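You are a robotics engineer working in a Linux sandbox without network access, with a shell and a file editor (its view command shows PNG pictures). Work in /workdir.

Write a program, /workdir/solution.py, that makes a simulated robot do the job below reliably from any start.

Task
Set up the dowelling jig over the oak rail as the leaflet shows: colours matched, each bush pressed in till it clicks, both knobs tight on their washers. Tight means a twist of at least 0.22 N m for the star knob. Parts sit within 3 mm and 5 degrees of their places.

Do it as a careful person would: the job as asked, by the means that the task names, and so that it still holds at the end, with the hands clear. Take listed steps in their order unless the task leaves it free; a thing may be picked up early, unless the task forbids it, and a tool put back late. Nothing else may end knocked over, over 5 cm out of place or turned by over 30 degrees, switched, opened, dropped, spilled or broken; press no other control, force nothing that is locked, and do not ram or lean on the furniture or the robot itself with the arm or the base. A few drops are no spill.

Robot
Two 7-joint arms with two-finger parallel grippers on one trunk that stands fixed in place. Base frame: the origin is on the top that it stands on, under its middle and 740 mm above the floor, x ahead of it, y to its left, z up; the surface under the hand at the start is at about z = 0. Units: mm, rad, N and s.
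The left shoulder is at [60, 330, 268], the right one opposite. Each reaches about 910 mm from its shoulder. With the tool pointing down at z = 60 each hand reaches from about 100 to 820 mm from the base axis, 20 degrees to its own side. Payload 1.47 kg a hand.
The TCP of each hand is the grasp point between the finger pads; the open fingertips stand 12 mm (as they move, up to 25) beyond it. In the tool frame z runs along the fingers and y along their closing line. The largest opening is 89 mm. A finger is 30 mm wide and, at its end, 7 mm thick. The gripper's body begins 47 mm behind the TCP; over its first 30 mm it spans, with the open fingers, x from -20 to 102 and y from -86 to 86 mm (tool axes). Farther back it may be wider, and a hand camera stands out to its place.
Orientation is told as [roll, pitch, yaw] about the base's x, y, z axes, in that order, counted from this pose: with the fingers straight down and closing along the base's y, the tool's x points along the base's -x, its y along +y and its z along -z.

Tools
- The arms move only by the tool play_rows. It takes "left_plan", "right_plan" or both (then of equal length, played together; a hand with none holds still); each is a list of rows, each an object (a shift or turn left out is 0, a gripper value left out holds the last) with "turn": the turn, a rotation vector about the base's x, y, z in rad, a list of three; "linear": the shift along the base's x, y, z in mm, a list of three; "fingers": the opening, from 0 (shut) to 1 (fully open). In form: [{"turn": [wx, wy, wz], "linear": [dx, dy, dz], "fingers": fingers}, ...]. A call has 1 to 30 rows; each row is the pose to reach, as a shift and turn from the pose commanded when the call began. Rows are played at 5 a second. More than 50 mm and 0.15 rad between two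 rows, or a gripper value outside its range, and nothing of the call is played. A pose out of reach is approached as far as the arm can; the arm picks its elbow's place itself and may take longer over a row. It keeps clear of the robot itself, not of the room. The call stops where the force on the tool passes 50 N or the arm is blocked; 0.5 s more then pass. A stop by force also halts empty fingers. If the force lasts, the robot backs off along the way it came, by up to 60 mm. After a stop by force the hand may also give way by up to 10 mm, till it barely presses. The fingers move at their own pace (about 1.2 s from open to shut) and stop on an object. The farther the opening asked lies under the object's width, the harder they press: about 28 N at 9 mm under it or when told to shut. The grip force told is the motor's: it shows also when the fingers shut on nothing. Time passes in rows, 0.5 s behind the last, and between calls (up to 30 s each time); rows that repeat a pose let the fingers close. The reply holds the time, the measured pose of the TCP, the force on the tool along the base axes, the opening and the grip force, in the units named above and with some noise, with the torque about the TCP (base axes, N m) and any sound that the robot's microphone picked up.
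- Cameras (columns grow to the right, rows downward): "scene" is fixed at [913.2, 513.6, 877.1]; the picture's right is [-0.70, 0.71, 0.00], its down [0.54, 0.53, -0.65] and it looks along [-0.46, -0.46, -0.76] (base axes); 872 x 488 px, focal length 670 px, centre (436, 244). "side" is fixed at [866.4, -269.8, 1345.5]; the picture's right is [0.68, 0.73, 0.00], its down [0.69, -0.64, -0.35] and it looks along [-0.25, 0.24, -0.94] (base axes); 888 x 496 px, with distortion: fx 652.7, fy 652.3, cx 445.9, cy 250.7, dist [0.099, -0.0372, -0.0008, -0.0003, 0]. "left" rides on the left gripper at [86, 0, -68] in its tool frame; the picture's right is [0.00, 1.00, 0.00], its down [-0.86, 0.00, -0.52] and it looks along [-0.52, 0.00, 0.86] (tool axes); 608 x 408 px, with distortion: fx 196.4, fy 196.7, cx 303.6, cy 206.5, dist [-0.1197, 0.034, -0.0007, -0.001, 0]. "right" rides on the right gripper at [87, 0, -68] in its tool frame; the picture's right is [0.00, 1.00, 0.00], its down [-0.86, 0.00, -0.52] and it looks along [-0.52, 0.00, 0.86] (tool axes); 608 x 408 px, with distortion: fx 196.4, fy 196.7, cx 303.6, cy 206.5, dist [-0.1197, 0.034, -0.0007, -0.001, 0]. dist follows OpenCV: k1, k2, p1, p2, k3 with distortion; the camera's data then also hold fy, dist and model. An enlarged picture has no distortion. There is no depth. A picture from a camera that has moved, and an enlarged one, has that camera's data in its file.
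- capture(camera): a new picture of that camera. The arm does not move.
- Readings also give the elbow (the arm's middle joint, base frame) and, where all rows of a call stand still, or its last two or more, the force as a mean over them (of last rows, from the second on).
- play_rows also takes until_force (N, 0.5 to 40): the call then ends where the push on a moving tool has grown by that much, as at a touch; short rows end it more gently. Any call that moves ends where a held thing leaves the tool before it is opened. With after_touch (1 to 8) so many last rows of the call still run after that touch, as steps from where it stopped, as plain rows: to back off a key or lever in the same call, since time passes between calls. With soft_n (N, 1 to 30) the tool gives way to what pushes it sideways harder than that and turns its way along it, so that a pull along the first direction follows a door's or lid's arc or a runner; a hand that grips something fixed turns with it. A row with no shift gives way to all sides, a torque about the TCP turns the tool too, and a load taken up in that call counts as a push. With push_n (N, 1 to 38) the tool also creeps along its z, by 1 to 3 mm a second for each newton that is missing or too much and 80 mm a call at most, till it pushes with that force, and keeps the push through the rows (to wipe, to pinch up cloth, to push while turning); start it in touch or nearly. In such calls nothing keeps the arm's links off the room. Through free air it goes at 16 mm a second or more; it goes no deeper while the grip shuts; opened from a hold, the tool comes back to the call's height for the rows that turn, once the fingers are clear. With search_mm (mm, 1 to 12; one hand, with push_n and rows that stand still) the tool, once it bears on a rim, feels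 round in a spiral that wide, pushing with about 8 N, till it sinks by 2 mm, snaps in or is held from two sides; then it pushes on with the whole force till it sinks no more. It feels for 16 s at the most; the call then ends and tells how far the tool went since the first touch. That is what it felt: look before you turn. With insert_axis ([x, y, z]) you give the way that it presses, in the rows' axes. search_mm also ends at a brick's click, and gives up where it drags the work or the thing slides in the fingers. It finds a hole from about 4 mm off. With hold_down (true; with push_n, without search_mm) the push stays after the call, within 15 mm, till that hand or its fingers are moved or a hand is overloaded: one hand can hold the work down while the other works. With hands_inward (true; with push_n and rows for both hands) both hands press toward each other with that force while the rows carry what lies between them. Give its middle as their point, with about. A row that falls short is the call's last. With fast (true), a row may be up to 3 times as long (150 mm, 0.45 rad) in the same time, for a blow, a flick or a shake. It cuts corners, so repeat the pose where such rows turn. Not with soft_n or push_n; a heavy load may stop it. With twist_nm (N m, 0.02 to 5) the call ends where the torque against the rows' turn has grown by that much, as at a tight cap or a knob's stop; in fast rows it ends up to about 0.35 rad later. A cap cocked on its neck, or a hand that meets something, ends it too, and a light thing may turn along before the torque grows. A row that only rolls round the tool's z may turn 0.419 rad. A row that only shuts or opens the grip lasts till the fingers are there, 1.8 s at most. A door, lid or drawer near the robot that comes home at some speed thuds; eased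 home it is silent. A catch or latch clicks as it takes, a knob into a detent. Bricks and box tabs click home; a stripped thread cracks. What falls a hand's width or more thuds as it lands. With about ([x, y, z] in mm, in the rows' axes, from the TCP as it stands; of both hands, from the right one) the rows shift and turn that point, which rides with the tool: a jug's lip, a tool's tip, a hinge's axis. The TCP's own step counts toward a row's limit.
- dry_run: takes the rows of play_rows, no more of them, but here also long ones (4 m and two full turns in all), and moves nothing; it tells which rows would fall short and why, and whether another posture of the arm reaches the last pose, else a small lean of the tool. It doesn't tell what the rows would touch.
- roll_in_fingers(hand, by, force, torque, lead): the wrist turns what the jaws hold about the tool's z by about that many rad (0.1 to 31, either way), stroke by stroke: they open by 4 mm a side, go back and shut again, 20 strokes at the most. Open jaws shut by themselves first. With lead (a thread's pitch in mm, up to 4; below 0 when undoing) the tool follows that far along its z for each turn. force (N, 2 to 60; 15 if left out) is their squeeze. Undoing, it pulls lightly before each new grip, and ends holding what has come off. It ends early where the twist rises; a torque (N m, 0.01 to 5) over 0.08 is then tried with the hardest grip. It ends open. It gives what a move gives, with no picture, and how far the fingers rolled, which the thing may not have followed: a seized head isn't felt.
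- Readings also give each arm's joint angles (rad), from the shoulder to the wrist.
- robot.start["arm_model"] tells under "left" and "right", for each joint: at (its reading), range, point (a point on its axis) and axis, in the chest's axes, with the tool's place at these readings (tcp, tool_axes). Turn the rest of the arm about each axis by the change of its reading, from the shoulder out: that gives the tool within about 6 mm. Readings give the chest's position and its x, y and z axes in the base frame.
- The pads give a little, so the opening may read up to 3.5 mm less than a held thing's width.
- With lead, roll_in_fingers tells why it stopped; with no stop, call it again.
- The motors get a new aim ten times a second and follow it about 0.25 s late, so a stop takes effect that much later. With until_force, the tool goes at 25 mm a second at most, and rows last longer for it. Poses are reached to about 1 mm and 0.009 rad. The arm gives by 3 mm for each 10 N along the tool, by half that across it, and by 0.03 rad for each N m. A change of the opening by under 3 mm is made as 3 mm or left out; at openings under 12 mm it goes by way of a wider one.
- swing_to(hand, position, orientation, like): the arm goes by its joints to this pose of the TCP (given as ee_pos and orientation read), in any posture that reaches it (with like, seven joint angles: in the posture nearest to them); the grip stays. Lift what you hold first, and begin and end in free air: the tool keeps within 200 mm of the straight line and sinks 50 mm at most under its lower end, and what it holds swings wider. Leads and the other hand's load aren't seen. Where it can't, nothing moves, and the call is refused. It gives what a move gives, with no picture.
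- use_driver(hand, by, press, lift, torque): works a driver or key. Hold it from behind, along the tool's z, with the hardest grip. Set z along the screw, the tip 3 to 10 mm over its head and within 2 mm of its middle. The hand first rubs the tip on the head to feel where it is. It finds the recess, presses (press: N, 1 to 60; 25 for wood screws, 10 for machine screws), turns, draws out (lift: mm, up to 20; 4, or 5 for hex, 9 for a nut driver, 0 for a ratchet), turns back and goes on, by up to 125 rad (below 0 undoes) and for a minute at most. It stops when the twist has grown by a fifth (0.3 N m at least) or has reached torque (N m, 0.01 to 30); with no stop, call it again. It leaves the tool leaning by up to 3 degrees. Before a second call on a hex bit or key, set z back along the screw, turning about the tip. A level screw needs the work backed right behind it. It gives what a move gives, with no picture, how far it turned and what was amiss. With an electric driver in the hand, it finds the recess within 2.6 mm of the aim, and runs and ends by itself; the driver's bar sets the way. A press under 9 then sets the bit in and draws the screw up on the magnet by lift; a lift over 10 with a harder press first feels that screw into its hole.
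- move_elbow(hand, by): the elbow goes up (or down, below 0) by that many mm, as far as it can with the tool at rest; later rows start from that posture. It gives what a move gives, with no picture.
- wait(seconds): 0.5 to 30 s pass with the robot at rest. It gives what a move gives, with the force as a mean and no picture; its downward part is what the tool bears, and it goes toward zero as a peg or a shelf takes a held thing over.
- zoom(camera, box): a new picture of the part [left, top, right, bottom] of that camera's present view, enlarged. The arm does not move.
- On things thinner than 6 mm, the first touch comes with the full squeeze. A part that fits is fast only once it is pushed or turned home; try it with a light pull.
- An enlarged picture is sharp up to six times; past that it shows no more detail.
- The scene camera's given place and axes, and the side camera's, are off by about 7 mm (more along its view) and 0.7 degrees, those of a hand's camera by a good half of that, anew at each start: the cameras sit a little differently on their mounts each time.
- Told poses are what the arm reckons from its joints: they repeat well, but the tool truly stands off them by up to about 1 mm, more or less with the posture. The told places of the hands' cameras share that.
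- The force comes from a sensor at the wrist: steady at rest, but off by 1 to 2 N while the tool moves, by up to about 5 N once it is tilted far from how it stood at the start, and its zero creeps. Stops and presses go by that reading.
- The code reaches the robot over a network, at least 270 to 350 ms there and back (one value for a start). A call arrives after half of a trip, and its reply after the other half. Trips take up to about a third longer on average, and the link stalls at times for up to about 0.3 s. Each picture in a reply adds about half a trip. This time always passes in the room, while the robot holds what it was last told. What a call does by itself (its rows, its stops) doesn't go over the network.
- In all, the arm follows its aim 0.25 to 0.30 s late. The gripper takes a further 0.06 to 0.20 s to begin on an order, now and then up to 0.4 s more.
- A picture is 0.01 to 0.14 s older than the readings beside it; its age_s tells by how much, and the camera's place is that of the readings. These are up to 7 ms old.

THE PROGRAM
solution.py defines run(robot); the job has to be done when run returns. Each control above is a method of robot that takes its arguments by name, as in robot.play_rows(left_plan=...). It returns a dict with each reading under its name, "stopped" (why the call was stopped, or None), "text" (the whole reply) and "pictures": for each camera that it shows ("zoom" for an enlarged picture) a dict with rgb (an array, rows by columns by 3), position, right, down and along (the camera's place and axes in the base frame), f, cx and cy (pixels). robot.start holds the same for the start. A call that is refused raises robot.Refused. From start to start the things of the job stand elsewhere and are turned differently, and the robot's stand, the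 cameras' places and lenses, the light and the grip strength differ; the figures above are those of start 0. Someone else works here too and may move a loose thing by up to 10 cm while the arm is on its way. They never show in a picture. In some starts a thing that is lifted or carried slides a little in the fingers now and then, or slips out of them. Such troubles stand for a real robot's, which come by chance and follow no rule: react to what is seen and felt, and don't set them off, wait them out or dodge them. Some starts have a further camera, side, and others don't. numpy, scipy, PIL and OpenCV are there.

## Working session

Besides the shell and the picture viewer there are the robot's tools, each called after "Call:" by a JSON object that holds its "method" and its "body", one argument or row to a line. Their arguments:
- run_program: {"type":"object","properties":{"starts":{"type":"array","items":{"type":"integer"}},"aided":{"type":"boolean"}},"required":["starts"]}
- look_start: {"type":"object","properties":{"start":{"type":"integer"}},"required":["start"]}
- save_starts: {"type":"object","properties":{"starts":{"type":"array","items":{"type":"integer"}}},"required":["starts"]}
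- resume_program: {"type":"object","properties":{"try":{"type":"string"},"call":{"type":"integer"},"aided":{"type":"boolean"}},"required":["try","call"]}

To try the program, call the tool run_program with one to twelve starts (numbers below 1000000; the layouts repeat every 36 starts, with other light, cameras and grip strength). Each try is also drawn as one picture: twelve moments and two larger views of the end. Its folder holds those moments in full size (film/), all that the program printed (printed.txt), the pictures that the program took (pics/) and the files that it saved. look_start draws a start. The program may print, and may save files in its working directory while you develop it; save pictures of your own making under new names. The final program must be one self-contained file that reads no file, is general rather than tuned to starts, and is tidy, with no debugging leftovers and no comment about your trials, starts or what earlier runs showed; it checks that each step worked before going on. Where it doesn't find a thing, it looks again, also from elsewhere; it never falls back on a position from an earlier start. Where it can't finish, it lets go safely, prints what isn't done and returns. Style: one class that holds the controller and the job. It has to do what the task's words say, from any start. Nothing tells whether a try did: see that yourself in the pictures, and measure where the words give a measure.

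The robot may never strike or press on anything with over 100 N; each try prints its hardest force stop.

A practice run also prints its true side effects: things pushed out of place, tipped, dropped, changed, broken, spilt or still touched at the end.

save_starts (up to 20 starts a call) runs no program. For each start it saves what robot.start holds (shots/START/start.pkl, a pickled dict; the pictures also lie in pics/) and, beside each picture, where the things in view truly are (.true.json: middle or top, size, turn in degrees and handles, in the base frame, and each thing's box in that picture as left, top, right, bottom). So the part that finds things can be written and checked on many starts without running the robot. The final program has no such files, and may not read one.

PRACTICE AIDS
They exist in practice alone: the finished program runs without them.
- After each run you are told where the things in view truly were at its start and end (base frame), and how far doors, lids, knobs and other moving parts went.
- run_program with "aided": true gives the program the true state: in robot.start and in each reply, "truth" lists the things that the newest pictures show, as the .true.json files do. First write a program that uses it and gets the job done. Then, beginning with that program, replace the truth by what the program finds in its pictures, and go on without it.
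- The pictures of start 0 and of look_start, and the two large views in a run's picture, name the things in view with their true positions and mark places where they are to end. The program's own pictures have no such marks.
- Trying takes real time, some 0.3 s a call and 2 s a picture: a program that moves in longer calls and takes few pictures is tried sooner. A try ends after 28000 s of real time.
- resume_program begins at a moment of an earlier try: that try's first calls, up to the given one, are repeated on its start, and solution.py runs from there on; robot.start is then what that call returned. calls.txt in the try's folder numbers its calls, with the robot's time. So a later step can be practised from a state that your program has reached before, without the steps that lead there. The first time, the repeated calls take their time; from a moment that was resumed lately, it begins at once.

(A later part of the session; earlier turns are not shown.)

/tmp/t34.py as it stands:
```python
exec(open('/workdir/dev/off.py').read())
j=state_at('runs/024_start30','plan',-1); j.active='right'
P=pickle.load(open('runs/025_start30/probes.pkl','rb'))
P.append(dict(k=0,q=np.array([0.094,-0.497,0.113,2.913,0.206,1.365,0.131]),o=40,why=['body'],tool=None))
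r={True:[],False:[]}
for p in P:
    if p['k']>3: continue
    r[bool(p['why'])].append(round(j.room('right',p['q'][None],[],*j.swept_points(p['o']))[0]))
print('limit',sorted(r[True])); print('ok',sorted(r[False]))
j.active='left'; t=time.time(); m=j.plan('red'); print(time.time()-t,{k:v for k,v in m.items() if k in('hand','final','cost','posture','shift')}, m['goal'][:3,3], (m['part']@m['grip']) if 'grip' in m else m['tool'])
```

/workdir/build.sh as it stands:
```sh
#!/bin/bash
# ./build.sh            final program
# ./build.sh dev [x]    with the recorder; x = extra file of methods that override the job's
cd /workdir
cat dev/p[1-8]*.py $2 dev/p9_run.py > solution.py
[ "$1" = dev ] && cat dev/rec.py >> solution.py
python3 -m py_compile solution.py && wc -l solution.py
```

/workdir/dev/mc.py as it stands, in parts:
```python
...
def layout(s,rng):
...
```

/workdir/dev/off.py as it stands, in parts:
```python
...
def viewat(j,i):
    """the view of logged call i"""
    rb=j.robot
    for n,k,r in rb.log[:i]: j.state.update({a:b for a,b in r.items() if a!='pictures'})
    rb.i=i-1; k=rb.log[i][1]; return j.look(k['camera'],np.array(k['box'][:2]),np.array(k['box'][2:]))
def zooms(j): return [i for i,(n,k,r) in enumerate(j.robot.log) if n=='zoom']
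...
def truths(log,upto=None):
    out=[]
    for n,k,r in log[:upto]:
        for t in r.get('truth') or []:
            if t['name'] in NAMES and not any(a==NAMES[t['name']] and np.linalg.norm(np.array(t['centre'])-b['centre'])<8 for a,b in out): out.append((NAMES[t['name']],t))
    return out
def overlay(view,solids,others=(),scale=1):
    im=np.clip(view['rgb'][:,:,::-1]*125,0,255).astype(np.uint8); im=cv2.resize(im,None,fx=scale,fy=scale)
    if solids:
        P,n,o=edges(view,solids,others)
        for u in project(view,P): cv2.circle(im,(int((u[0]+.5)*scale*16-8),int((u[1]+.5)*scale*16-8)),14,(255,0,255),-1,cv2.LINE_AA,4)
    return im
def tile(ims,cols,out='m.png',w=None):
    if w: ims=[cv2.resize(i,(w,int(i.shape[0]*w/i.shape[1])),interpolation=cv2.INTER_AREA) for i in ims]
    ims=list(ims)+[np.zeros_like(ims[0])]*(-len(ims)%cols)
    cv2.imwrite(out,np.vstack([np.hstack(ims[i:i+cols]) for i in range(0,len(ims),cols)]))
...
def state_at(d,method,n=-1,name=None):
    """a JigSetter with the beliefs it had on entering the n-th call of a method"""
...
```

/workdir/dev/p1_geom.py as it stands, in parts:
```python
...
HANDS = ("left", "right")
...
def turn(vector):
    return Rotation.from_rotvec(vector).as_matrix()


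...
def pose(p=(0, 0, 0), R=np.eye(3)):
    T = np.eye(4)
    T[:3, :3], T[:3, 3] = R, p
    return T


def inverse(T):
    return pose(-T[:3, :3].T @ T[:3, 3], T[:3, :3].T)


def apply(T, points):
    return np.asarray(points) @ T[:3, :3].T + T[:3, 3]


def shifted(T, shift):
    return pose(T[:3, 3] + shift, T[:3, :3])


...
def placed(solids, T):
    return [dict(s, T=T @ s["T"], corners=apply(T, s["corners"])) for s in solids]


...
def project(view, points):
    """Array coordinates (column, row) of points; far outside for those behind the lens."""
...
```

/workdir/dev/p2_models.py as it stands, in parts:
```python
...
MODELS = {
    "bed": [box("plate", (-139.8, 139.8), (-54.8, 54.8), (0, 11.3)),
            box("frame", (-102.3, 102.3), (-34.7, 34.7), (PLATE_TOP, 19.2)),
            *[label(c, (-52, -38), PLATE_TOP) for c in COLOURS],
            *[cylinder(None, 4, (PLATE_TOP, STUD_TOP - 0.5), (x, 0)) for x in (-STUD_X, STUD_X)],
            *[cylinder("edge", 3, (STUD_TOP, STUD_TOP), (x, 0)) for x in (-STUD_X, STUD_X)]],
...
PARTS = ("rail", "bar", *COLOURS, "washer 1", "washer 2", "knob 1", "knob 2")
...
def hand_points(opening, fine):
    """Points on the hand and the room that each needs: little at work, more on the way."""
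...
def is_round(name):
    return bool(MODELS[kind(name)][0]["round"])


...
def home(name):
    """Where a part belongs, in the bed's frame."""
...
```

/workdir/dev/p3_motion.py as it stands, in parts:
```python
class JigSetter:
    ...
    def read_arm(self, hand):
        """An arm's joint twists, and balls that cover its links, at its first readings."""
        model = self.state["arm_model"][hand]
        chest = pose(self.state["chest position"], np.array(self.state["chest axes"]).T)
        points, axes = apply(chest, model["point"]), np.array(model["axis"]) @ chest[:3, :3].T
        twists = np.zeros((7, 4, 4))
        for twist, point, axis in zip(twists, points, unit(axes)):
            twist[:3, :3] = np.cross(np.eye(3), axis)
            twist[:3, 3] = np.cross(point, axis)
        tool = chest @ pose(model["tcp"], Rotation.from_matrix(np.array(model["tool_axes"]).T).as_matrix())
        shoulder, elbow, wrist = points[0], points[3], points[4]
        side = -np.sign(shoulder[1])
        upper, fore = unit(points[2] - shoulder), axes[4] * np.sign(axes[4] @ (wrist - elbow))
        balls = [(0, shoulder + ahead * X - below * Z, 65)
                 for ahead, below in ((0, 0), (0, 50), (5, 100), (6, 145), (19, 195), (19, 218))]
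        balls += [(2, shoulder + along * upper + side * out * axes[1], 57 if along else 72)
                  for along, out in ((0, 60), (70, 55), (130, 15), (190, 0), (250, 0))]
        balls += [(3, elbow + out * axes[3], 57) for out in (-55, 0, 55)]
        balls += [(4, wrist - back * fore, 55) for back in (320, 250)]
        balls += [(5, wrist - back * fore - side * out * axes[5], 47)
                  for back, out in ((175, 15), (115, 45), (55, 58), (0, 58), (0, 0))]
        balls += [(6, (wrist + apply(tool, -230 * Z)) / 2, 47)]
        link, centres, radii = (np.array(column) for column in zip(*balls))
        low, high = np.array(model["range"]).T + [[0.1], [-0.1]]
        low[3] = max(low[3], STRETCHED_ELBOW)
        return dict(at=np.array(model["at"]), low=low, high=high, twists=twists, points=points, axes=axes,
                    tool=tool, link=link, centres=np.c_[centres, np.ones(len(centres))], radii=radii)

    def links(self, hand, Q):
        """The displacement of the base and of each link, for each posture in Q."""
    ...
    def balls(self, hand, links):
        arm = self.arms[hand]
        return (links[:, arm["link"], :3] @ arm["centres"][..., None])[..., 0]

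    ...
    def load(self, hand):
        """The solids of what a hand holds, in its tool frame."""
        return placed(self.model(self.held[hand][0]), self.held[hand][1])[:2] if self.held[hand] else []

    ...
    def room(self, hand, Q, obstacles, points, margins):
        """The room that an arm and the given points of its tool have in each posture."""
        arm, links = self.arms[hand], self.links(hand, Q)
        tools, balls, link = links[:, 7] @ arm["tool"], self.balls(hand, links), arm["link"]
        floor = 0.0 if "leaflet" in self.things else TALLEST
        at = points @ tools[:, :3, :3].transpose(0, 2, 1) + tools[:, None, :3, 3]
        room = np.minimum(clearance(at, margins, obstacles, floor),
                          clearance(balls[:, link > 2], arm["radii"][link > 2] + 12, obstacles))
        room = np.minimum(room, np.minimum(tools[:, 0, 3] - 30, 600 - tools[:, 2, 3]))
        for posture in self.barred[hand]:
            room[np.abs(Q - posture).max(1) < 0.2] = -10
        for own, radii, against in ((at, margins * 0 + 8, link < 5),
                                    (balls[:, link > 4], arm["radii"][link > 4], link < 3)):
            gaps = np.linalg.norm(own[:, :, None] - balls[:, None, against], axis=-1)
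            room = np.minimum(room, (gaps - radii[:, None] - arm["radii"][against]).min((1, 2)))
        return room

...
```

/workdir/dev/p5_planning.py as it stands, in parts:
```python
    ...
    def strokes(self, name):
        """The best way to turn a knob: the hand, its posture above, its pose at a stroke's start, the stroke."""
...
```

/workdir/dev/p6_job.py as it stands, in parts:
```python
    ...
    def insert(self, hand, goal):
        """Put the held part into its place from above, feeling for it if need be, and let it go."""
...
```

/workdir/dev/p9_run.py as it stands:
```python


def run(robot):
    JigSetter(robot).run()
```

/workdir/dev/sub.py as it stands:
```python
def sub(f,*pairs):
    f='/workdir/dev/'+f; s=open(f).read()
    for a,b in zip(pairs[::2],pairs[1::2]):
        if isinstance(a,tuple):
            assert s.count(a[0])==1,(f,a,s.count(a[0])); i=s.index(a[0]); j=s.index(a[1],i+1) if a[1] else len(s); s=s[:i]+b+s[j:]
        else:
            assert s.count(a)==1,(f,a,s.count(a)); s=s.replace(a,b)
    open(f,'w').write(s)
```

```bash
cd /workdir && cat > /tmp/t38.py <<'E'
import sys; sys.argv=['x']
__name__='m'
exec(open('/workdir/dev/mc.py').read())
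j=layout(18,np.random.default_rng(1))
for name in PARTS[:-1]: j.things.pop(name,None); j.done.append(name)
name='knob 2'; j.things[name]=j.things['bed']@home(name); print(j.things[name][:3,3], j.things['bed'][:3,3])
import collections
def gaps(hand,q,o):
    arm=j.arms[hand]; links=j.links(hand,np.array([q])); tool=links[0,7]@arm['tool']; B=j.balls(hand,links)[0]
    pts,m=hand_points(round(o),False); at=apply(tool,pts); out=[]
    for k in np.flatnonzero(arm['link']<5):
        d=np.linalg.norm(at-B[k],axis=1)-arm['radii'][k]-8; out.append((round(d.min()),'h%s-b%d'%(pts[d.argmin()].round().astype(int).tolist(),k)))
    for a in np.flatnonzero(arm['link']>4):
        for k in np.flatnonzero(arm['link']<3): out.append((round(np.linalg.norm(B[a]-B[k])-arm['radii'][a]-arm['radii'][k]),'b%d-b%d'%(a,k)))
    return sorted(out)[:3]
for d in ('020_start18','021_start54','021_start45'):
    L=pickle.load(open(f'runs/{d}/log.pkl','rb')); j.state=dict(L[0][2]); j.arms={h:j.read_arm(h) for h in HANDS}; res=[]
    for i,(n,k,r) in enumerate(L):
        if n in('play_rows','swing_to') and 'refused' not in r:
            h=k.get('hand') or ('left' if 'left_plan' in k else 'right')
            res.append((gaps(h,r[h+'_joint angles'],r[h+'_opening']),i,h,np.round(r[h+'_joint angles'],1),np.round(r[h+'_ee_pos'])))
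    res.sort(key=lambda x:x[0][0][0]); seen=set(); print(d)
    for r in res:
        if r[0][0][1] not in seen and len(seen)<4: seen.add(r[0][0][1]); print('  ',*r)
E
python3 /tmp/t38.py
```

```text
[113.02 213.06  76.2 ] [231. 211.   0.]
020_start18
   [(-10, 'h[-7, -74, -32]-b3'), (-9, 'h[-7, -74, -78]-b2'), (-6, 'h[-34, -52, -120]-b1')] 20 left [ 2.3 -0.7 -0.7  2.9  2.5 -0.8 -1.1] [113. 213.  92.]
   [(-8, 'h[-7, 74, -32]-b3'), (-8, 'h[-7, 74, -78]-b2'), (-5, 'h[-34, 52, -120]-b1')] 21 left [ 2.7 -1.2 -1.   3.   2.2 -1.2 -2.8] [113. 214.  92.]
   [(-5, 'h[-56, 18, -79]-b2'), (-2, 'h[-56, 18, -119]-b1'), (10, 'h[-56, 18, -79]-b3')] 16 left [ 2.6 -1.1 -0.9  3.   2.3 -1.1 -2.2] [113. 213.  93.]
   [(-1, 'h[-34, -52, -90]-b2'), (1, 'h[-56, -18, -119]-b1'), (5, 'h[-34, -52, -150]-b0')] 17 left [ 2.4 -0.8 -0.8  3.   2.5 -0.9 -1.4] [113. 213.  92.]
021_start54
   [(-7, 'h[-56, 18, -79]-b2'), (-5, 'h[-56, 18, -119]-b1'), (8, 'h[-34, 52, -150]-b0')] 418 left [ 2.6 -1.1 -0.9  3.   2.3 -1.1 -2.2] [113. 215.  98.]
   [(-6, 'h[95, -13, -64]-b2'), (-2, 'h[37, -52, -120]-b1'), (-1, 'h[37, -52, -150]-b0')] 288 left [ 2.4 -0.8 -0.8  2.9  2.5 -1.   0.4] [113. 213. 104.]
   [(-6, 'h[109, -13, -86]-b2'), (-6, 'h[95, -13, -64]-b3'), (-1, 'h[37, -52, -150]-b1')] 291 left [ 2.5 -0.7 -0.9  3.   2.4 -0.8  0.4] [113. 212.  73.]
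   [(-4, 'h[-56, -18, -79]-b2'), (-2, 'h[-56, -18, -119]-b1'), (7, 'h[-34, -52, -150]-b0')] 581 left [ 2.4 -0.8 -0.8  3.   2.5 -0.9 -1.5] [112. 214.  91.]
021_start45
   [(7, 'h[7, 74, -55]-b6'), (23, 'h[7, 74, -55]-b0'), (29, 'h[7, 74, -32]-b1')] 443 right [ 0.4 -1.3  0.   2.9  0.1  1.5  2. ] [ 193. -242.  216.]
   [(11, 'h[7, 71, -54]-b6'), (24, 'h[30, 52, -68]-b0'), (31, 'h[7, 71, -31]-b1')] 441 right [ 0.4 -1.3  0.   2.9  0.1  1.5  2. ] [ 193. -242.  216.]
   [(13, 'h[109, 13, -86]-b2'), (23, 'h[109, 13, -86]-b1'), (23, 'h[95, 13, -64]-b3')] 475 right [ 1.3 -0.4 -0.5  2.8  2.9 -0.7 -0.3] [ 190. -230.   97.]
   [(15, 'h[7, -67, -30]-b4'), (19, 'h[7, -67, -53]-b3'), (22, 'h[7, -67, -76]-b2')] 338 right [ 1.9 -0.5 -1.   2.8  2.5 -0.7  2.3] [ 190. -229.   73.]
```

```bash
cd /workdir && python3 - <<'E'
import sys; sys.path.insert(0,'dev')
from sub import sub
sub('p3_motion.py',
('''        balls = [(0, shoulder + ahead * X''','''        balls += [(2, sh'''),
'''        balls = [(0, shoulder - below * Z, 62 - below / 24) for below in (0, 50, 100, 145)]
        balls += [(0, shoulder + 19 * X - below * Z, 65) for below in (195, 218)]
''',
'''((at, margins * 0 + 8, link < 5),''','''((at, np.where(points[:, 2] > -15, 17, 8), link < 5),''')
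E
python3 /tmp/t34.py; python3 /tmp/t38.py | tail -15 | cut -c1-100;  (timeout 500 python3 dev/mc.py 1 18 15 12 > /tmp/mc_a.txt 2>&1 & timeout 500 python3 dev/mc.py 1 9 20 30 > /tmp/mc_b.txt 2>&1; wait); cat /tmp/mc_a.txt /tmp/mc_b.txt | cut -c1-170
```

```text
limit [-18, -16, -16, -15, -15, -15, -15, -14, -14, -13, -13, -12, -12, -11, -10, -9, -8, -6, -5, -5, -5, -4, -2, -2, 0, 1, 1, 2, 5]
ok [-15, -15, -6, -4, -3, 1, 3, 4, 4, 9, 10, 20, 20, 20, 20, 20, 20, 20, 20, 20]
7.429553031921387 {'hand': 'left', 'posture': array([1.2 , 0.51, 0.01, 1.77, 0.6 , 0.9 , 0.69]), 'cost': np.float64(3.5000391922850294), 'final': False} [324.     0.    16.45] [[   0.91   -0.07   -0.4   150.66]
 [  -0.17   -0.96   -0.21 -263.08]
 [  -0.37    0.26   -0.89   35.02]
 [   0.      0.      0.      1.  ]]
020_start18
   [(-1, 'h[-34, -52, -120]-b1'), (1, 'h[-7, -74, -32]-b4'), (1, 'h[-7, -74, -78]-b2')] 20 left [ 2.
   [(-1, 'h[-7, 74, -78]-b2'), (0, 'h[-34, 52, -120]-b1'), (1, 'h[-7, 74, -32]-b3')] 21 left [ 2.7 -
   [(3, 'h[-56, 18, -119]-b1'), (5, 'h[-56, 18, -79]-b2'), (16, 'h[-34, 52, -150]-b0')] 16 left [ 2.
   [(6, 'h[-56, -18, -119]-b0'), (10, 'h[-56, -18, -79]-b1'), (27, 'h[-17, -50, -14]-b2')] 12 left [
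021_start54
   [(0, 'h[-56, 18, -119]-b1'), (3, 'h[-56, 18, -79]-b2'), (11, 'h[-34, 52, -150]-b0')] 418 left [ 2
   [(0, 'h[-56, -18, -119]-b0'), (5, 'h[-56, -18, -79]-b1'), (16, 'h[-56, -18, -119]-b6')] 587 left 
   [(1, 'h[37, -52, -120]-b0'), (4, 'h[37, -52, -90]-b1'), (13, 'h[30, -52, -47]-b2')] 285 left [ 2.
   [(2, 'h[37, -52, -150]-b0'), (3, 'h[37, -52, -120]-b1'), (6, 'h[95, -13, -64]-b2')] 288 left [ 2.
021_start45
   [(7, 'h[7, 74, -55]-b6'), (26, 'h[7, 74, -55]-b0'), (34, 'h[7, 74, -32]-b1')] 443 right [ 0.4 -1.
   [(11, 'h[7, 71, -54]-b6'), (27, 'h[30, 52, -68]-b0'), (36, 'h[7, 71, -31]-b1')] 441 right [ 0.4 -
   [(15, 'h[7, -67, -30]-b4'), (25, 'h[7, -67, -30]-b5'), (33, 'h[7, -67, -53]-b3')] 338 right [ 1.9
   [(17, 'h[7, -64, -29]-b4'), (27, 'h[7, -64, -29]-b5'), (36, 'h[7, -64, -52]-b3')] 337 right [ 1.9
18 69s rail:Lh(4) bar:Lh(4) yellow:L90>L0(4)>Lh knob 2:Lh>stroke60 
15 50s rail:Lh(4) knob 2:Lh>stroke120 
12 44s rail:Rh(4) knob 2:Rh>stroke60 ['tray']
9 57s rail:Rh(4) yellow:R90(5)>R0(6)>Rh knob 2:Rh>stroke120 
20 40s rail:Rh(4) ['tray']
30 50s rail:Lh(4) red:FAIL blue:Rh(6) knob 2:Rh>stroke120 ['tray']
```

```bash
cd /workdir && cat > /tmp/t39.py <<'E'
import sys; sys.argv=['x']
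__name__='m'
exec(open('/workdir/dev/mc.py').read())
j=layout(12,np.random.default_rng(1))
for name in PARTS[:-1]: j.things.pop(name,None); j.done.append(name)
name='knob 2'; T0=j.things['bed']
rng=np.random.default_rng(0)
for k in range(5):
    j.things['bed']=shifted(T0,rng.normal(0,2,3)*(1,1,0))
    j.things[name]=j.things['bed']@home(name)@pose(R=turn(rng.uniform(0,1)*Z))
    try: h,q,s,st=j.strokes(name); print(j.things[name][:3,3],h,q,np.degrees(st))
    except RuntimeError as e: print(e)
E
python3 /tmp/t39.py; ./build.sh dev
```

```text
[ 205.45 -182.26   76.2 ] right [ 1.77 -1.41 -0.82  2.88 -0.81  1.59 -1.99] 180.0
[ 204.13 -181.27   76.2 ] right [ 1.78 -1.41 -0.82  2.88 -0.81  1.59 -1.65] 180.0
[ 203.79 -184.53   76.2 ] right [ 2.07 -0.63 -0.9   2.6   2.58 -1.05 -0.93] 180.0
[ 200.55 -182.43   76.2 ] right [ 2.09 -0.64 -0.9   2.6   2.58 -1.05 -1.08] 180.0
[ 204.11 -182.63   76.2 ] right [ 2.07 -0.62 -0.9   2.59  2.59 -1.04  0.74] 119.99999999999999
1945 solution.py
```

Call:
{"method": "run_program", "body": {
  "starts": [30,27,28,48],
  "aided": true
}}

```text
start 30: the program ran to its end; ended at 1402 s after 604 calls; force stops 0; side effects: none; picture: runs/028_start30/film.png
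truly, at the start (base frame, mm): grey jig bed middle [194.0, 38.0, 33.0], turned -99.0 degrees; oak rail middle [213.0, 423.0, 21.0], turned 81.0 degrees; guide bar middle [290.0, 365.0, 23.0], turned -89.0 degrees; thick washer middle [247.0, -175.0, 20.0], turned -90.0 degrees; thick washer middle [247.0, -265.0, 20.0], turned -90.0 degrees; red drill bush middle [150.0, -268.0, 14.0], turned -74.0 degrees; yellow drill bush middle [247.0, -325.0, 12.0], turned 68.0 degrees; blue drill bush middle [172.0, -324.0, 12.0], turned -30.0 degrees; star knob middle [308.0, -175.0, 24.0], turned -90.0 degrees; star knob middle [312.0, -234.0, 24.0], turned 105.0 degrees; dowelling jig leaflet middle [497.0, 116.0, 133.0], turned -89.0 degrees; bush board middle [250.0, -220.0, 11.0], turned -90.0 degrees
truly, at the end (base frame, mm): grey jig bed middle [193.0, 38.0, 33.0], turned -99.0 degrees; oak rail middle [193.0, 38.0, 24.0], turned 81.0 degrees; guide bar middle [193.0, 38.0, 42.0], turned -99.0 degrees; thick washer middle [211.0, 155.0, 51.0], turned -157.0 degrees; thick washer middle [175.0, -79.0, 51.0], turned -58.0 degrees; red drill bush middle [201.0, 88.0, 48.0], turned -172.0 degrees; yellow drill bush middle [193.0, 38.0, 48.0], turned -91.0 degrees; blue drill bush middle [185.0, -11.0, 49.0], turned -15.0 degrees; star knob middle [175.0, -79.0, 68.0], turned -70.0 degrees; star knob middle [212.0, 155.0, 68.0], turned -111.0 degrees; guide bar board middle [255.0, 365.0, 9.0], turned -89.0 degrees; orange work shirt middle [23.0, 730.0, 11.0], its own corners (two of the hem, then the upper outer ends) [[181.0, 775.0, 9.0], [181.0, 683.0, 10.0], [78.0, 630.0, 10.0], [78.0, 831.0, 10.0]], the middle of its top edge [206.0, 730.0, 2.0], 29% lying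 open
The jig is set up.

start 27: the program ran to its end; ended at 810 s after 404 calls; force stops 0; side effects: none; picture: runs/028_start27/film.png
truly, at the start (base frame, mm): grey jig bed middle [355.0, -201.0, 33.0], turned 52.0 degrees; oak rail middle [201.0, -18.0, 21.0], turned -37.0 degrees; guide bar middle [222.0, 60.0, 23.0], turned -37.0 degrees; thick washer middle [546.0, -338.0, 20.0], turned -45.0 degrees; thick washer middle [610.0, -402.0, 20.0], turned -45.0 degrees; red drill bush middle [668.0, -426.0, 12.0], turned 125.0 degrees; yellow drill bush middle [608.0, -488.0, 12.0], turned -176.0 degrees; blue drill bush middle [443.0, -373.0, 12.0], turned 49.0 degrees; star knob middle [584.0, -260.0, 24.0], turned 89.0 degrees; star knob middle [683.0, -352.0, 24.0], turned -134.0 degrees; dowelling jig leaflet middle [513.0, 49.0, 133.0], turned -42.0 degrees; guide bar board middle [201.0, 32.0, 9.0], turned -37.0 degrees; bush board middle [580.0, -368.0, 11.0], turned -45.0 degrees
truly, at the end (base frame, mm): grey jig bed middle [355.0, -201.0, 33.0], turned 52.0 degrees; oak rail middle [355.0, -201.0, 24.0], turned 52.0 degrees; guide bar middle [355.0, -201.0, 42.0], turned 52.0 degrees; thick washer middle [546.0, -338.0, 20.0], turned -45.0 degrees; thick washer middle [610.0, -400.0, 20.0], turned -45.0 degrees; red drill bush middle [324.0, -240.0, 49.0], turned 149.0 degrees; yellow drill bush middle [612.0, -427.0, 21.0], turned -82.0 degrees; blue drill bush middle [443.0, -373.0, 12.0], turned 49.0 degrees; star knob middle [584.0, -260.0, 24.0], turned 89.0 degrees; star knob middle [683.0, -352.0, 24.0], turned -134.0 degrees
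Setback: the right arm stopped short: stopped (right hand): the held thing left the tool; the commanded pose is now the measured one.
Setback: the fingers can't get at the yellow.
Setback: the fingers can't get at the yellow.
Setback: the fingers can't get at the yellow.
Setback: the fingers can't get at the yellow.
Setback: the fingers can't get at the yellow.
Setback: the fingers can't get at the yellow.
Not done: the yellow isn't fixed in its place; the blue isn't fixed in its place; the washer 1 isn't fixed in its place; the washer 2 isn't fixed in its place; the knob 1 isn't fixed in its place; the knob 2 isn't fixed in its place.

start 28: the program ran to its end; ended at 1366 s after 615 calls; force stops 0; side effects: none; picture: runs/028_start28/film.png
truly, at the start (base frame, mm): grey jig bed middle [412.0, -282.0, 33.0], turned -131.0 degrees; oak rail middle [297.0, -74.0, 21.0], turned -136.0 degrees; guide bar middle [202.0, 97.0, 18.0], turned 136.0 degrees; thick washer middle [581.0, -373.0, 20.0], turned -45.0 degrees; thick washer middle [645.0, -437.0, 20.0], turned -45.0 degrees; red drill bush middle [581.0, -515.0, 12.0], turned 18.0 degrees; yellow drill bush middle [685.0, -463.0, 21.0], turned 86.0 degrees; blue drill bush middle [523.0, -453.0, 12.0], turned 45.0 degrees; star knob middle [644.0, -350.0, 24.0], turned -32.0 degrees; star knob middle [607.0, -280.0, 24.0], turned 105.0 degrees; dowelling jig leaflet middle [568.0, -2.0, 133.0], turned -46.0 degrees; bush board middle [615.0, -403.0, 11.0], turned -45.0 degrees; guide bar board middle [198.0, 5.0, 9.0], turned -42.0 degrees
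truly, at the end (base frame, mm): grey jig bed middle [412.0, -281.0, 33.0], turned -131.0 degrees; oak rail middle [412.0, -281.0, 24.0], turned -131.0 degrees; guide bar middle [411.0, -280.0, 42.0], turned -131.0 degrees; thick washer middle [333.0, -370.0, 51.0], turned -69.0 degrees; thick washer middle [489.0, -192.0, 51.0], turned 53.0 degrees; red drill bush middle [444.0, -242.0, 48.0], turned 49.0 degrees; yellow drill bush middle [411.0, -280.0, 48.0], turned 113.0 degrees; blue drill bush middle [378.0, -318.0, 49.0], turned 55.0 degrees; star knob middle [334.0, -369.0, 68.0], turned -176.0 degrees; star knob middle [489.0, -192.0, 68.0], turned -19.0 degrees
Setback: the fingers didn't close on the bar as planned.
Setback: the washer 2 doesn't go into its place.
The jig is set up.

start 48: the program ran to its end; ended at 1144 s after 497 calls; force stops 0; side effects: none; picture: runs/028_start48/film.png
truly, at the start (base frame, mm): grey jig bed middle [313.0, -134.0, 33.0], turned 24.0 degrees; oak rail middle [120.0, 21.0, 21.0], turned -45.0 degrees; guide bar middle [191.0, 144.0, 10.0], turned -44.0 degrees; thick washer middle [511.0, -303.0, 20.0], turned -45.0 degrees; thick washer middle [574.0, -366.0, 20.0], turned -45.0 degrees; red drill bush middle [598.0, -404.0, 21.0], turned -121.0 degrees; yellow drill bush middle [515.0, -448.0, 12.0], turned 37.0 degrees; blue drill bush middle [424.0, -353.0, 12.0], turned 72.0 degrees; star knob middle [554.0, -259.0, 24.0], turned -45.0 degrees; star knob middle [616.0, -336.0, 24.0], turned 27.0 degrees; dowelling jig leaflet middle [531.0, 53.0, 133.0], turned -43.0 degrees; bush board middle [545.0, -332.0, 11.0], turned -45.0 degrees
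truly, at the end (base frame, mm): grey jig bed middle [313.0, -134.0, 33.0], turned 24.0 degrees; oak rail middle [313.0, -133.0, 24.0], turned 24.0 degrees; guide bar middle [313.0, -134.0, 42.0], turned 24.0 degrees; thick washer middle [205.0, -182.0, 51.0], turned -133.0 degrees; thick washer middle [421.0, -86.0, 51.0], turned 2.0 degrees; red drill bush middle [267.0, -154.0, 48.0], turned -74.0 degrees; yellow drill bush middle [313.0, -134.0, 48.0], turned 62.0 degrees; blue drill bush middle [359.0, -114.0, 49.0], turned 122.0 degrees; star knob middle [205.0, -182.0, 68.0], turned -121.0 degrees; star knob middle [421.0, -85.0, 68.0], turned 55.0 degrees
The jig is set up.
```

```bash
cd /workdir; grep -v -E "route" runs/028_start27/out.txt | grep -n "" | sed -n '/PLAN yellow/,$p' | head -16 | cut -c1-420; cat > /tmp/t40.py <<'E'
exec(open('/workdir/dev/off.py').read())
j=state_at('runs/028_start27','plan',-1)
print([t for n,t in truths(j.robot.log[-30:]) if n=='yellow'])
B=inverse(j.things['board'])
for n,T in j.things.items():
    if is_round(n): print(n,(B@T)[:3,3],(B@T)[:3,2])
ims=[]
for i in [z for z in zooms(j) if z<j.snap['i']][::-1]:
    v=viewat(j,i); u=project(v,j.things['yellow'][:3,3])
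    if v['f'][0]>1200 and np.abs(u-np.array(v['rgb'].shape[1::-1])/2).max()<120: ims.append(overlay(v,placed(MODELS['yellow'],j.things['yellow'])))
    if len(ims)==2: break
tile(ims,2,w=560)
E
python3 /tmp/t40.py
```

```text
45:148 286s PLAN yellow right home c1.6 [ 0.  0. 19.] 13 tilts -0 0 cpu 2.6
46:151 294s  glance yellow s0.95 d [ 0.6 -0.2 -0.1] [-8. -8. -4.] 
47:153 299s  lower -0.5 F [ 0.2  0.  -0.3]
48:156 303s  held s0.61 [-0.5 -0.1 19.6] d [-0.4  0.1  0.6] [ -1. -28.  -0.] o 25.2 Fz -0.6
49:156 303s pick yellow True
50:157 306s    . swing_to [ 578.7 -391.2  131.6] F [2.  5.  1.1] Tz -0.01 o 0.0 stopped (right hand): the held thing left the tool; the commanded pose is now the measured one
51:157 306s !! travel the right arm stopped short: stopped (right hand): the held thing left the tool; the commanded pose is now the measured one
52:157 306s PRINT Setback: the right arm stopped short: stopped (right hand): the held thing left the tool; the commanded pose is now the measured one.
53:159 310s back_off 
54:198 371s survey bed(355,-200,0 t0) leaflet(512,51,3 t0) board(580,-367,1 t0) tray(201,32,0 t0) knob 1(684,-351,30 t0) washer 1(546,-338,20 t1) knob 2(584,-259,29 t1) washer 2(610,-400,19 t6) blue(443,-373,17 t1) yellow(618,-426,18 t88)
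55:198 371s !! plan the fingers can't get at the yellow
56:198 371s PRINT Setback: the fingers can't get at the yellow.
57:199 387s back_off 
58:240 462s survey bed(356,-200,0 t0) leaflet(513,51,3 t0) board(581,-367,1 t0) tray(202,32,0 t0) washer 1(546,-337,19 t1) knob 1(683,-351,30 t1) washer 2(610,-400,19 t2) blue(443,-372,17 t2) knob 2(584,-260,30 t0) yellow(617,-426,19 t88)
59:240 462s !! plan the fingers can't get at the yellow
60:240 462s PRINT Setback: the fingers can't get at the yellow.
[{'name': 'yellow drill bush', 'centre': [612.0, -427.0, 21.0], 'size': [26.0, 26.0, 23.0], 'yaw': -82.0, 'tilt': 90, 'foot_top_z': [4.0, 38.0]}]
washer 1 [-44.84  -4.01  19.33] [-0.02 -0.01  1.  ]
knob 1 [61.71 83.95 28.91] [0.   0.02 1.  ]
washer 2 [44.49 -2.35 17.71] [-0.03  0.02  1.  ]
knob 2 [-73.96  78.74  29.12] [ 0.   -0.02  1.  ]
blue [ -92.93 -100.99   16.6 ] [-0.01 -0.01  1.  ]
yellow [ 67.83 -15.52  18.25] [0.6  0.8  0.01]Traceback (most recent call last):
  File "/tmp/t40.py", line 12, in <module>
    tile(ims,2,w=560)
    ~~~~^^^^^^^^^^^^^
  File "<string>", line 48, in tile
IndexError: list index out of range
```

View /workdir/m.png

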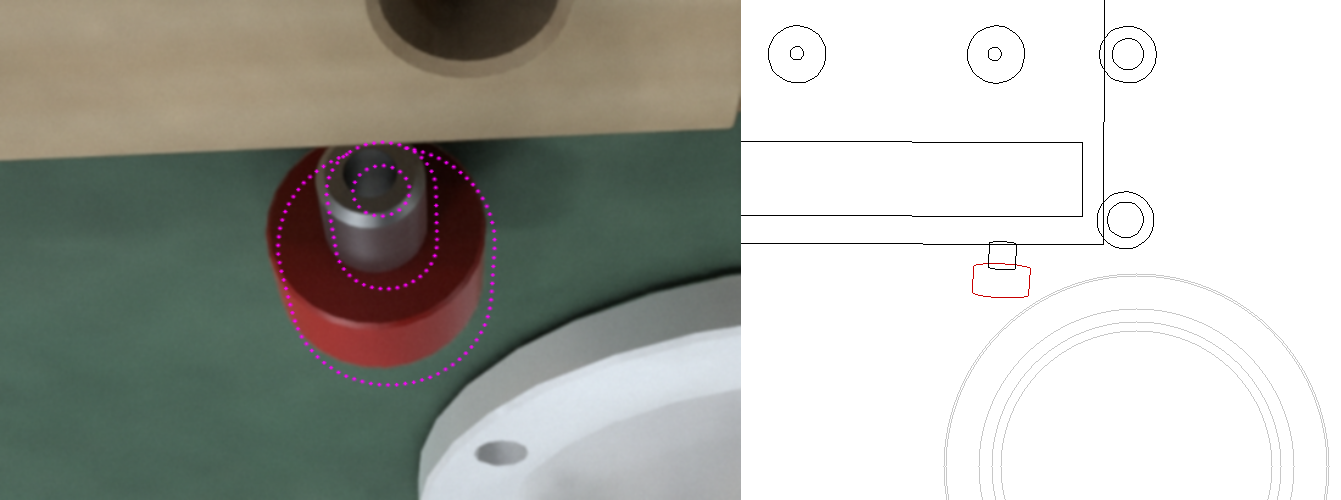

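```bash
cd /workdir; wc -l dev/p*.py; ls runs | tail -20
```

```text
   512 dev/p1_geom.py
   168 dev/p2_models.py
   366 dev/p3_motion.py
   279 dev/p4_seeing.py
   206 dev/p5_planning.py
   329 dev/p6_job.py
     4 dev/p9_run.py
  1864 total
022_start37
022_start38
022_start47
022_start50
022_start55
022_start58
022_start60
022_start89
023_start26
023_start27
023_start28
023_start29
023_start30
024_start30
025_start30
027_start30
028_start27
028_start28
028_start30
028_start48
```

```bash
cd /workdir; cat dev/p5_planning.py
```

```text
    # ------------------------------------------------------------ planning

    def homes(self, name):
        """The poses in which a part is let go over its place."""
        T = self.things["bed"] @ shifted(home(name), LET_GO[kind(name)] * Z)
        return spun(T, 24 if is_round(name) else SYMMETRY[name])

    def over_home(self, name):
        """Whether a part is at its place or just over it, however it stands."""
        return np.linalg.norm((self.things[name] - self.things["bed"] @ home(name))[:3, 3] * (1, 1, 0.5)) < 7

    def in_place(self, name, T):
        """Whether a part at this pose has been put into the named place."""
        off = inverse(self.things["bed"] @ home(name)) @ T
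        upright = abs(off[2, 2]) if kind(name) in ("rail", "washer") else off[2, 2]
        aligned = is_round(name) or abs(wrapped(heading(off[:3, 0]), 2 * np.pi / SYMMETRY[name])) < 0.06
        return (aligned and np.linalg.norm(off[:2, 3]) < 4 and -5 < off[2, 3] < PUT_IN[kind(name)]
                and upright > np.cos(0.25 if is_round(name) else 0.08))

    def resting_places(self, name, lying):
        """Poses in which a part can be put down on the bare bench, turned like any of `lying` but for their heading."""
        free, model = self.bare * self.bench, MODELS[kind(name)]
        for s in self.scene(name):
            blank(free, s, 2)
        room = CELL * cv2.distanceTransform(np.pad(free, 1), cv2.DIST_L2, 5)[1:-1, 1:-1]
        awkward = [np.abs(np.linalg.norm(GRID - self.arms[hand]["points"][0][:2], axis=-1) - 470) / 150
                   for hand in HANDS]
        tight = np.where(room > 40, 3 * ramp(room, 130, 40) + 2 * ramp(GRID[..., 0], 260, 60), np.inf)
        spots = []
        for cost in (np.maximum(*awkward), *awkward) * 3:
            cell = np.unravel_index(np.argmin(cost + tight), cost.shape)
            if np.isfinite(tight[cell]):
                spots.append(GRID[cell])
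                tight[np.linalg.norm(GRID - GRID[cell], axis=-1) < 70] = np.inf
        poses = []
        for yaw, R in itertools.product(np.arange(12) * np.pi / 6, lying):
            T = pose(R=turn(yaw * Z) @ R)
            for spot in spots:
                place = shifted(T, (*spot, (1 if R[2, 2] > 0.99 else 3) - lowest(model, T)))
                ends = apply(place, np.linspace(-1, 1, 9)[:, None] * model[0]["half"][0] * X)
                if sample(room, (ends[None, :, 1::-1] - GRID[0, 0, ::-1]) / CELL).min() > 32:
                    poses.append(place)
        return np.array(poses).reshape(-1, 4, 4)

    def hand_cost(self, name, tools, openings, give=0.0):
        """How tight and how tilted the hand is at each pose; infinite where it can't come down to it."""
        tilt = np.arccos(np.clip(-tools[:, 2, 2], -1, 1))
        room = np.where(tilt < STEEPEST + 0.1 * give, headroom(tools, openings[0]), -99)
        scene, bases = self.scene(name), self.bases()
        for opening, lift in [(o, 0) for o in openings] + [(max(openings), 12), (max(openings), 30)]:
            points, margins = hand_points(round(opening), True)
            for chunk in np.array_split(np.flatnonzero(room >= -give), len(tools) // 40 + 1):
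                if len(chunk):
                    raised = self.over(tools[chunk], lift)
                    at = points @ raised[:, :3, :3].transpose(0, 2, 1) + raised[:, None, :3, 3]
                    room[chunk] = np.min([room[chunk], clearance(at, margins, scene),
                                          clearance(at, np.minimum(margins, 2), bases)], 0)
        return np.where(room >= -give, 1.2 * tilt ** 2 + 0.6 * ramp(room, 5, -2), np.inf)

    def arm_cost(self, hand, name, tools, cost, opening, load=None):
        """Add the cost of an arm's posture over each tool pose; returns the postures and the sums."""
        Q, total = np.zeros((len(tools), 7)), np.full(len(tools), np.inf)
        near = np.linalg.norm(tools[:, :3, 3] - self.arms[hand]["points"][0], axis=1) < 950
        index = np.flatnonzero(np.isfinite(cost) & near)
        if len(index):
            Q[index], extra = self.postures(hand, self.over(tools[index]), self.obstacles(hand, name), opening, load,
                                            tools[index])
            total[index] = cost[index] + extra
        return Q, total

    def transfers(self, name, start, goals, final):
        """Ways to carry a part from a pose to one of the goals in one grip, the best first."""
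        part, options, found = kind(name), [], 0
        if not is_round(name) or part == "knob":
            starts = spun(start, SYMMETRY[part])
        else:
            starts = spun(start @ pose(R=turn(heading(start[2, :2]) * Z)), 24)
        if part == "washer":
            starts = np.vstack([starts, starts @ pose(R=turn(np.pi * X))])
        for cost, lean, width, holds in grips(part):
            if found == 4 or (final and lean > LEAN_AT_HOME[part]):
                continue
            failures = 0
            for (hold_cost, grip), gap in itertools.product(holds, (13, 7)):
                picks, places = starts @ grip, goals @ grip
                if failures == 2 or max(picks[:, 2, 2].min(), places[:, 2, 2].min()) > -np.cos(STEEPEST):
                    break
                if min(headroom(picks, width).max(), headroom(places, width).max()) < 0:
                    continue
                at_pick = self.hand_cost(name, picks, (width, width + gap))
                if not np.isfinite(at_pick).any():
                    continue
                at_place = self.hand_cost(name, places, (width, width + 7))
                if not np.isfinite(at_place).any():
                    continue
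                count, load = len(options), (name, inverse(grip))
                for hand in HANDS:
                    Q, taking = self.arm_cost(hand, name, picks, at_pick, width + gap, load)
                    i = taking.argmin()
                    if np.isfinite(taking[i]):
                        putting = self.arm_cost(hand, name, places, at_place, width, load)[1]
                        total = cost + hold_cost + 0.5 * (gap < 10) + taking[i] + putting + 0.4 * (hand != self.active)
                        move = dict(hand=hand, part=starts[i], grip=grip, posture=Q[i], width=width, gap=gap)
                        options += [dict(move, cost=total[k], goal=goals[k], final=final)
                                    for k in np.flatnonzero(np.isfinite(total))]
                if len(options) > count:
                    found += 1
                    break
                failures += 1
        return sorted(options, key=lambda option: option["cost"])

    def lay_downs(self, name, start, tilt):
        """Ways to carry a part to the bare bench and leave it there with the given tilt."""
        spins = (0, np.pi, -np.pi / 6, 5 * np.pi / 6)[:(4 if kind(name) == "knob" else 2) if tilt else 1]
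        goals = self.resting_places(name, [turn(tilt * Y) @ turn(spin * Z) for spin in spins])
        return self.transfers(name, start, goals, False) if len(goals) else []

    def pushes(self, name):
        """Ways to push a part away from its neighbours with the shut fingers, those to the freest places first."""
        start, model, scene = self.things[name], self.model(name), self.scene(name)
        centre, corners, along = start[:3, 3], corners_of(model, start), turn(heading(start[:3, 0]) * Z) @ X
        points = np.vstack([surface(s, 6) for s in model[:2] if s["half"].min() > 0.2])
        reach, count, options = model[0]["half"][0], 12 if is_round(name) else 4, []
        for k, far, share in itertools.product(range(count), (18, 36, 60), (0, -0.8, 0.8)):
            if share and (is_round(name) or k % 2 == 0):
                continue
            way, aside = turn(2 * np.pi * k / count * Z) @ along, share * reach * along
            gone = far * way / (1 + 3 * share ** 2)
            path = [pose(centre + s * gone + Z, turn(s * 3 * np.cross(aside, gone) / reach ** 2) @ start[:3, :3])
                    for s in (0.2, 0.45, 0.7, 1)]
            room = clearance(np.array([apply(T, points) for T in path]), np.zeros(len(points)), scene, -99)
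            cell = np.rint((centre[:2] + gone[:2] + 60 * way[:2] - GRID[0, 0]) / CELL).astype(int)
            if room.min() < -1.5 or not self.bench[tuple(np.clip(cell, 0, np.array(self.bench.shape) - 1))]:
                continue
            spot = centre + aside + (((corners - centre) @ way).min() - 11.5) * way
            tips = [z for z in max(corners[:, 2].min(), 0) + np.array([3, 12]) if z < corners[:, 2].max() - 6]
            R = turn((heading(way) + np.pi / 2) * Z) @ DOWN
            tools = np.vstack([spun(pose((*spot[:2], z + finger_tip(0)), R), 2) for z in tips or [3]])
            shift = (far + 4) * way
            free = self.hand_cost(name, tools, (0,)) + self.hand_cost(name, pose(shift) @ tools, (0,))
            for hand in HANDS:
                Q, cost = self.arm_cost(hand, name, tools, free, 0)
                if np.isfinite(cost.min()):
                    total = cost.min() - 0.3 * room[-1] + 8 * (way @ self.pushed.get(name, Z) < -0.5)
                    options.append(dict(cost=total, hand=hand, posture=Q[cost.argmin()], tool=tools[cost.argmin()],
                                        shift=shift, goal=shifted(path[-1], -Z)))
        return sorted(options, key=lambda option: option["cost"])

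    def carriage(self, name, start):
        """A part's next move: home if one grip takes it there, else to the bench, as far upright as it gets.

        One that stands on its head is tipped so far that it falls on its side. None if there is no grip.
        """
        homes, now, fallback = self.homes(name), angle(start[:3, 2], Z), []
        for option in self.transfers(name, start, homes, True):
            return option
        tilts = [t for t in np.radians((90, 105, 120)) if t < now - 0.6] + [now] * (now > 0.6)
        for tilt in [0, *tilts] if is_round(name) else [0]:
            options, tried = self.lay_downs(name, start, tilt), []
            fallback += [o for o in options if np.linalg.norm(o["goal"][:2, 3] - start[:2, 3]) > 40][:1]
            for option in options:
                goal = option["goal"]
                if len(tried) < 6 and all(np.linalg.norm(goal[:2, 3] - other[:2, 3]) > 1
                                          or angle(goal[:3, 2], other[:3, 2]) > 0.9 for other in tried):
                    tried.append(goal)
                    if tilt == 0 and self.transfers(name, goal, homes, True):
                        return option
                    if 0 < tilt < 2.2 and self.lay_downs(name, toppled(name, goal), 0):
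                        return option
        return fallback[0] if fallback else None

    def plan(self, name):
        """A part's next move in the fingers or, where they find no grip, a push that may give them one."""
        move = self.carriage(name, self.things[name])
        if move:
            return move
        pushes = self.pushes(name)
        if not pushes:
            raise RuntimeError(f"the fingers can't get at the {name}")
        return next((push for push in pushes[:8] if self.carriage(name, push["goal"])), pushes[0])

    def strokes(self, name):
        """The best way to turn a knob: the hand, its posture above, its pose at a stroke's start, the stroke."""
        knob, options = self.things[name], []
        grip = pose(knob[:3, 3] + (finger_tip(KNOB_FLATS) - 7) * Z, turn(heading(knob[:3, 0]) * Z) @ DOWN)
        tools = spun(grip, 24)
        free = self.hand_cost(name, tools, (KNOB_FLATS, KNOB_CLEAR), 2)
        points, margins = hand_points(round(KNOB_CLEAR), False)
        body = points[:, 2] < -45
        for hand in HANDS:
            arm, obstacles = self.arms[hand], self.obstacles(hand, name)
            roll = np.sign(arm["axes"][6] @ arm["tool"][:3, 2]) * np.pi / 12 * np.eye(7)[6]
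            above, cost = self.arm_cost(hand, name, tools, free + 3 * (np.arange(24) % 4 > 0), KNOB_CLEAR)
            below = self.solve(hand, tools, above)[0]
            for start, steps in itertools.product(np.flatnonzero(np.isfinite(cost)), (12, 8, 4)):
                Q = np.vstack([P[start] + np.arange(steps + 1)[:, None] * roll for P in (above, below)])
                room = self.room(hand, Q, obstacles, points[body], 0.4 * margins[body]).min()
                if room > -4 and np.abs(Q[:, 6]).max() < arm["high"][6]:
                    total = (cost[start] + np.roll(free, -start)[:steps + 1].max() + 12 / steps
                             + ramp(room, 15, -4) + 0.6 * (hand != self.active))
                    options.append((total, hand, above[start], tools[start], steps * np.pi / 12))
        total, *best = min(options, key=lambda option: option[0], default=[np.inf])
        if not np.isfinite(total):
            raise RuntimeError(f"no hand has room to turn the {name}")
        return best
```

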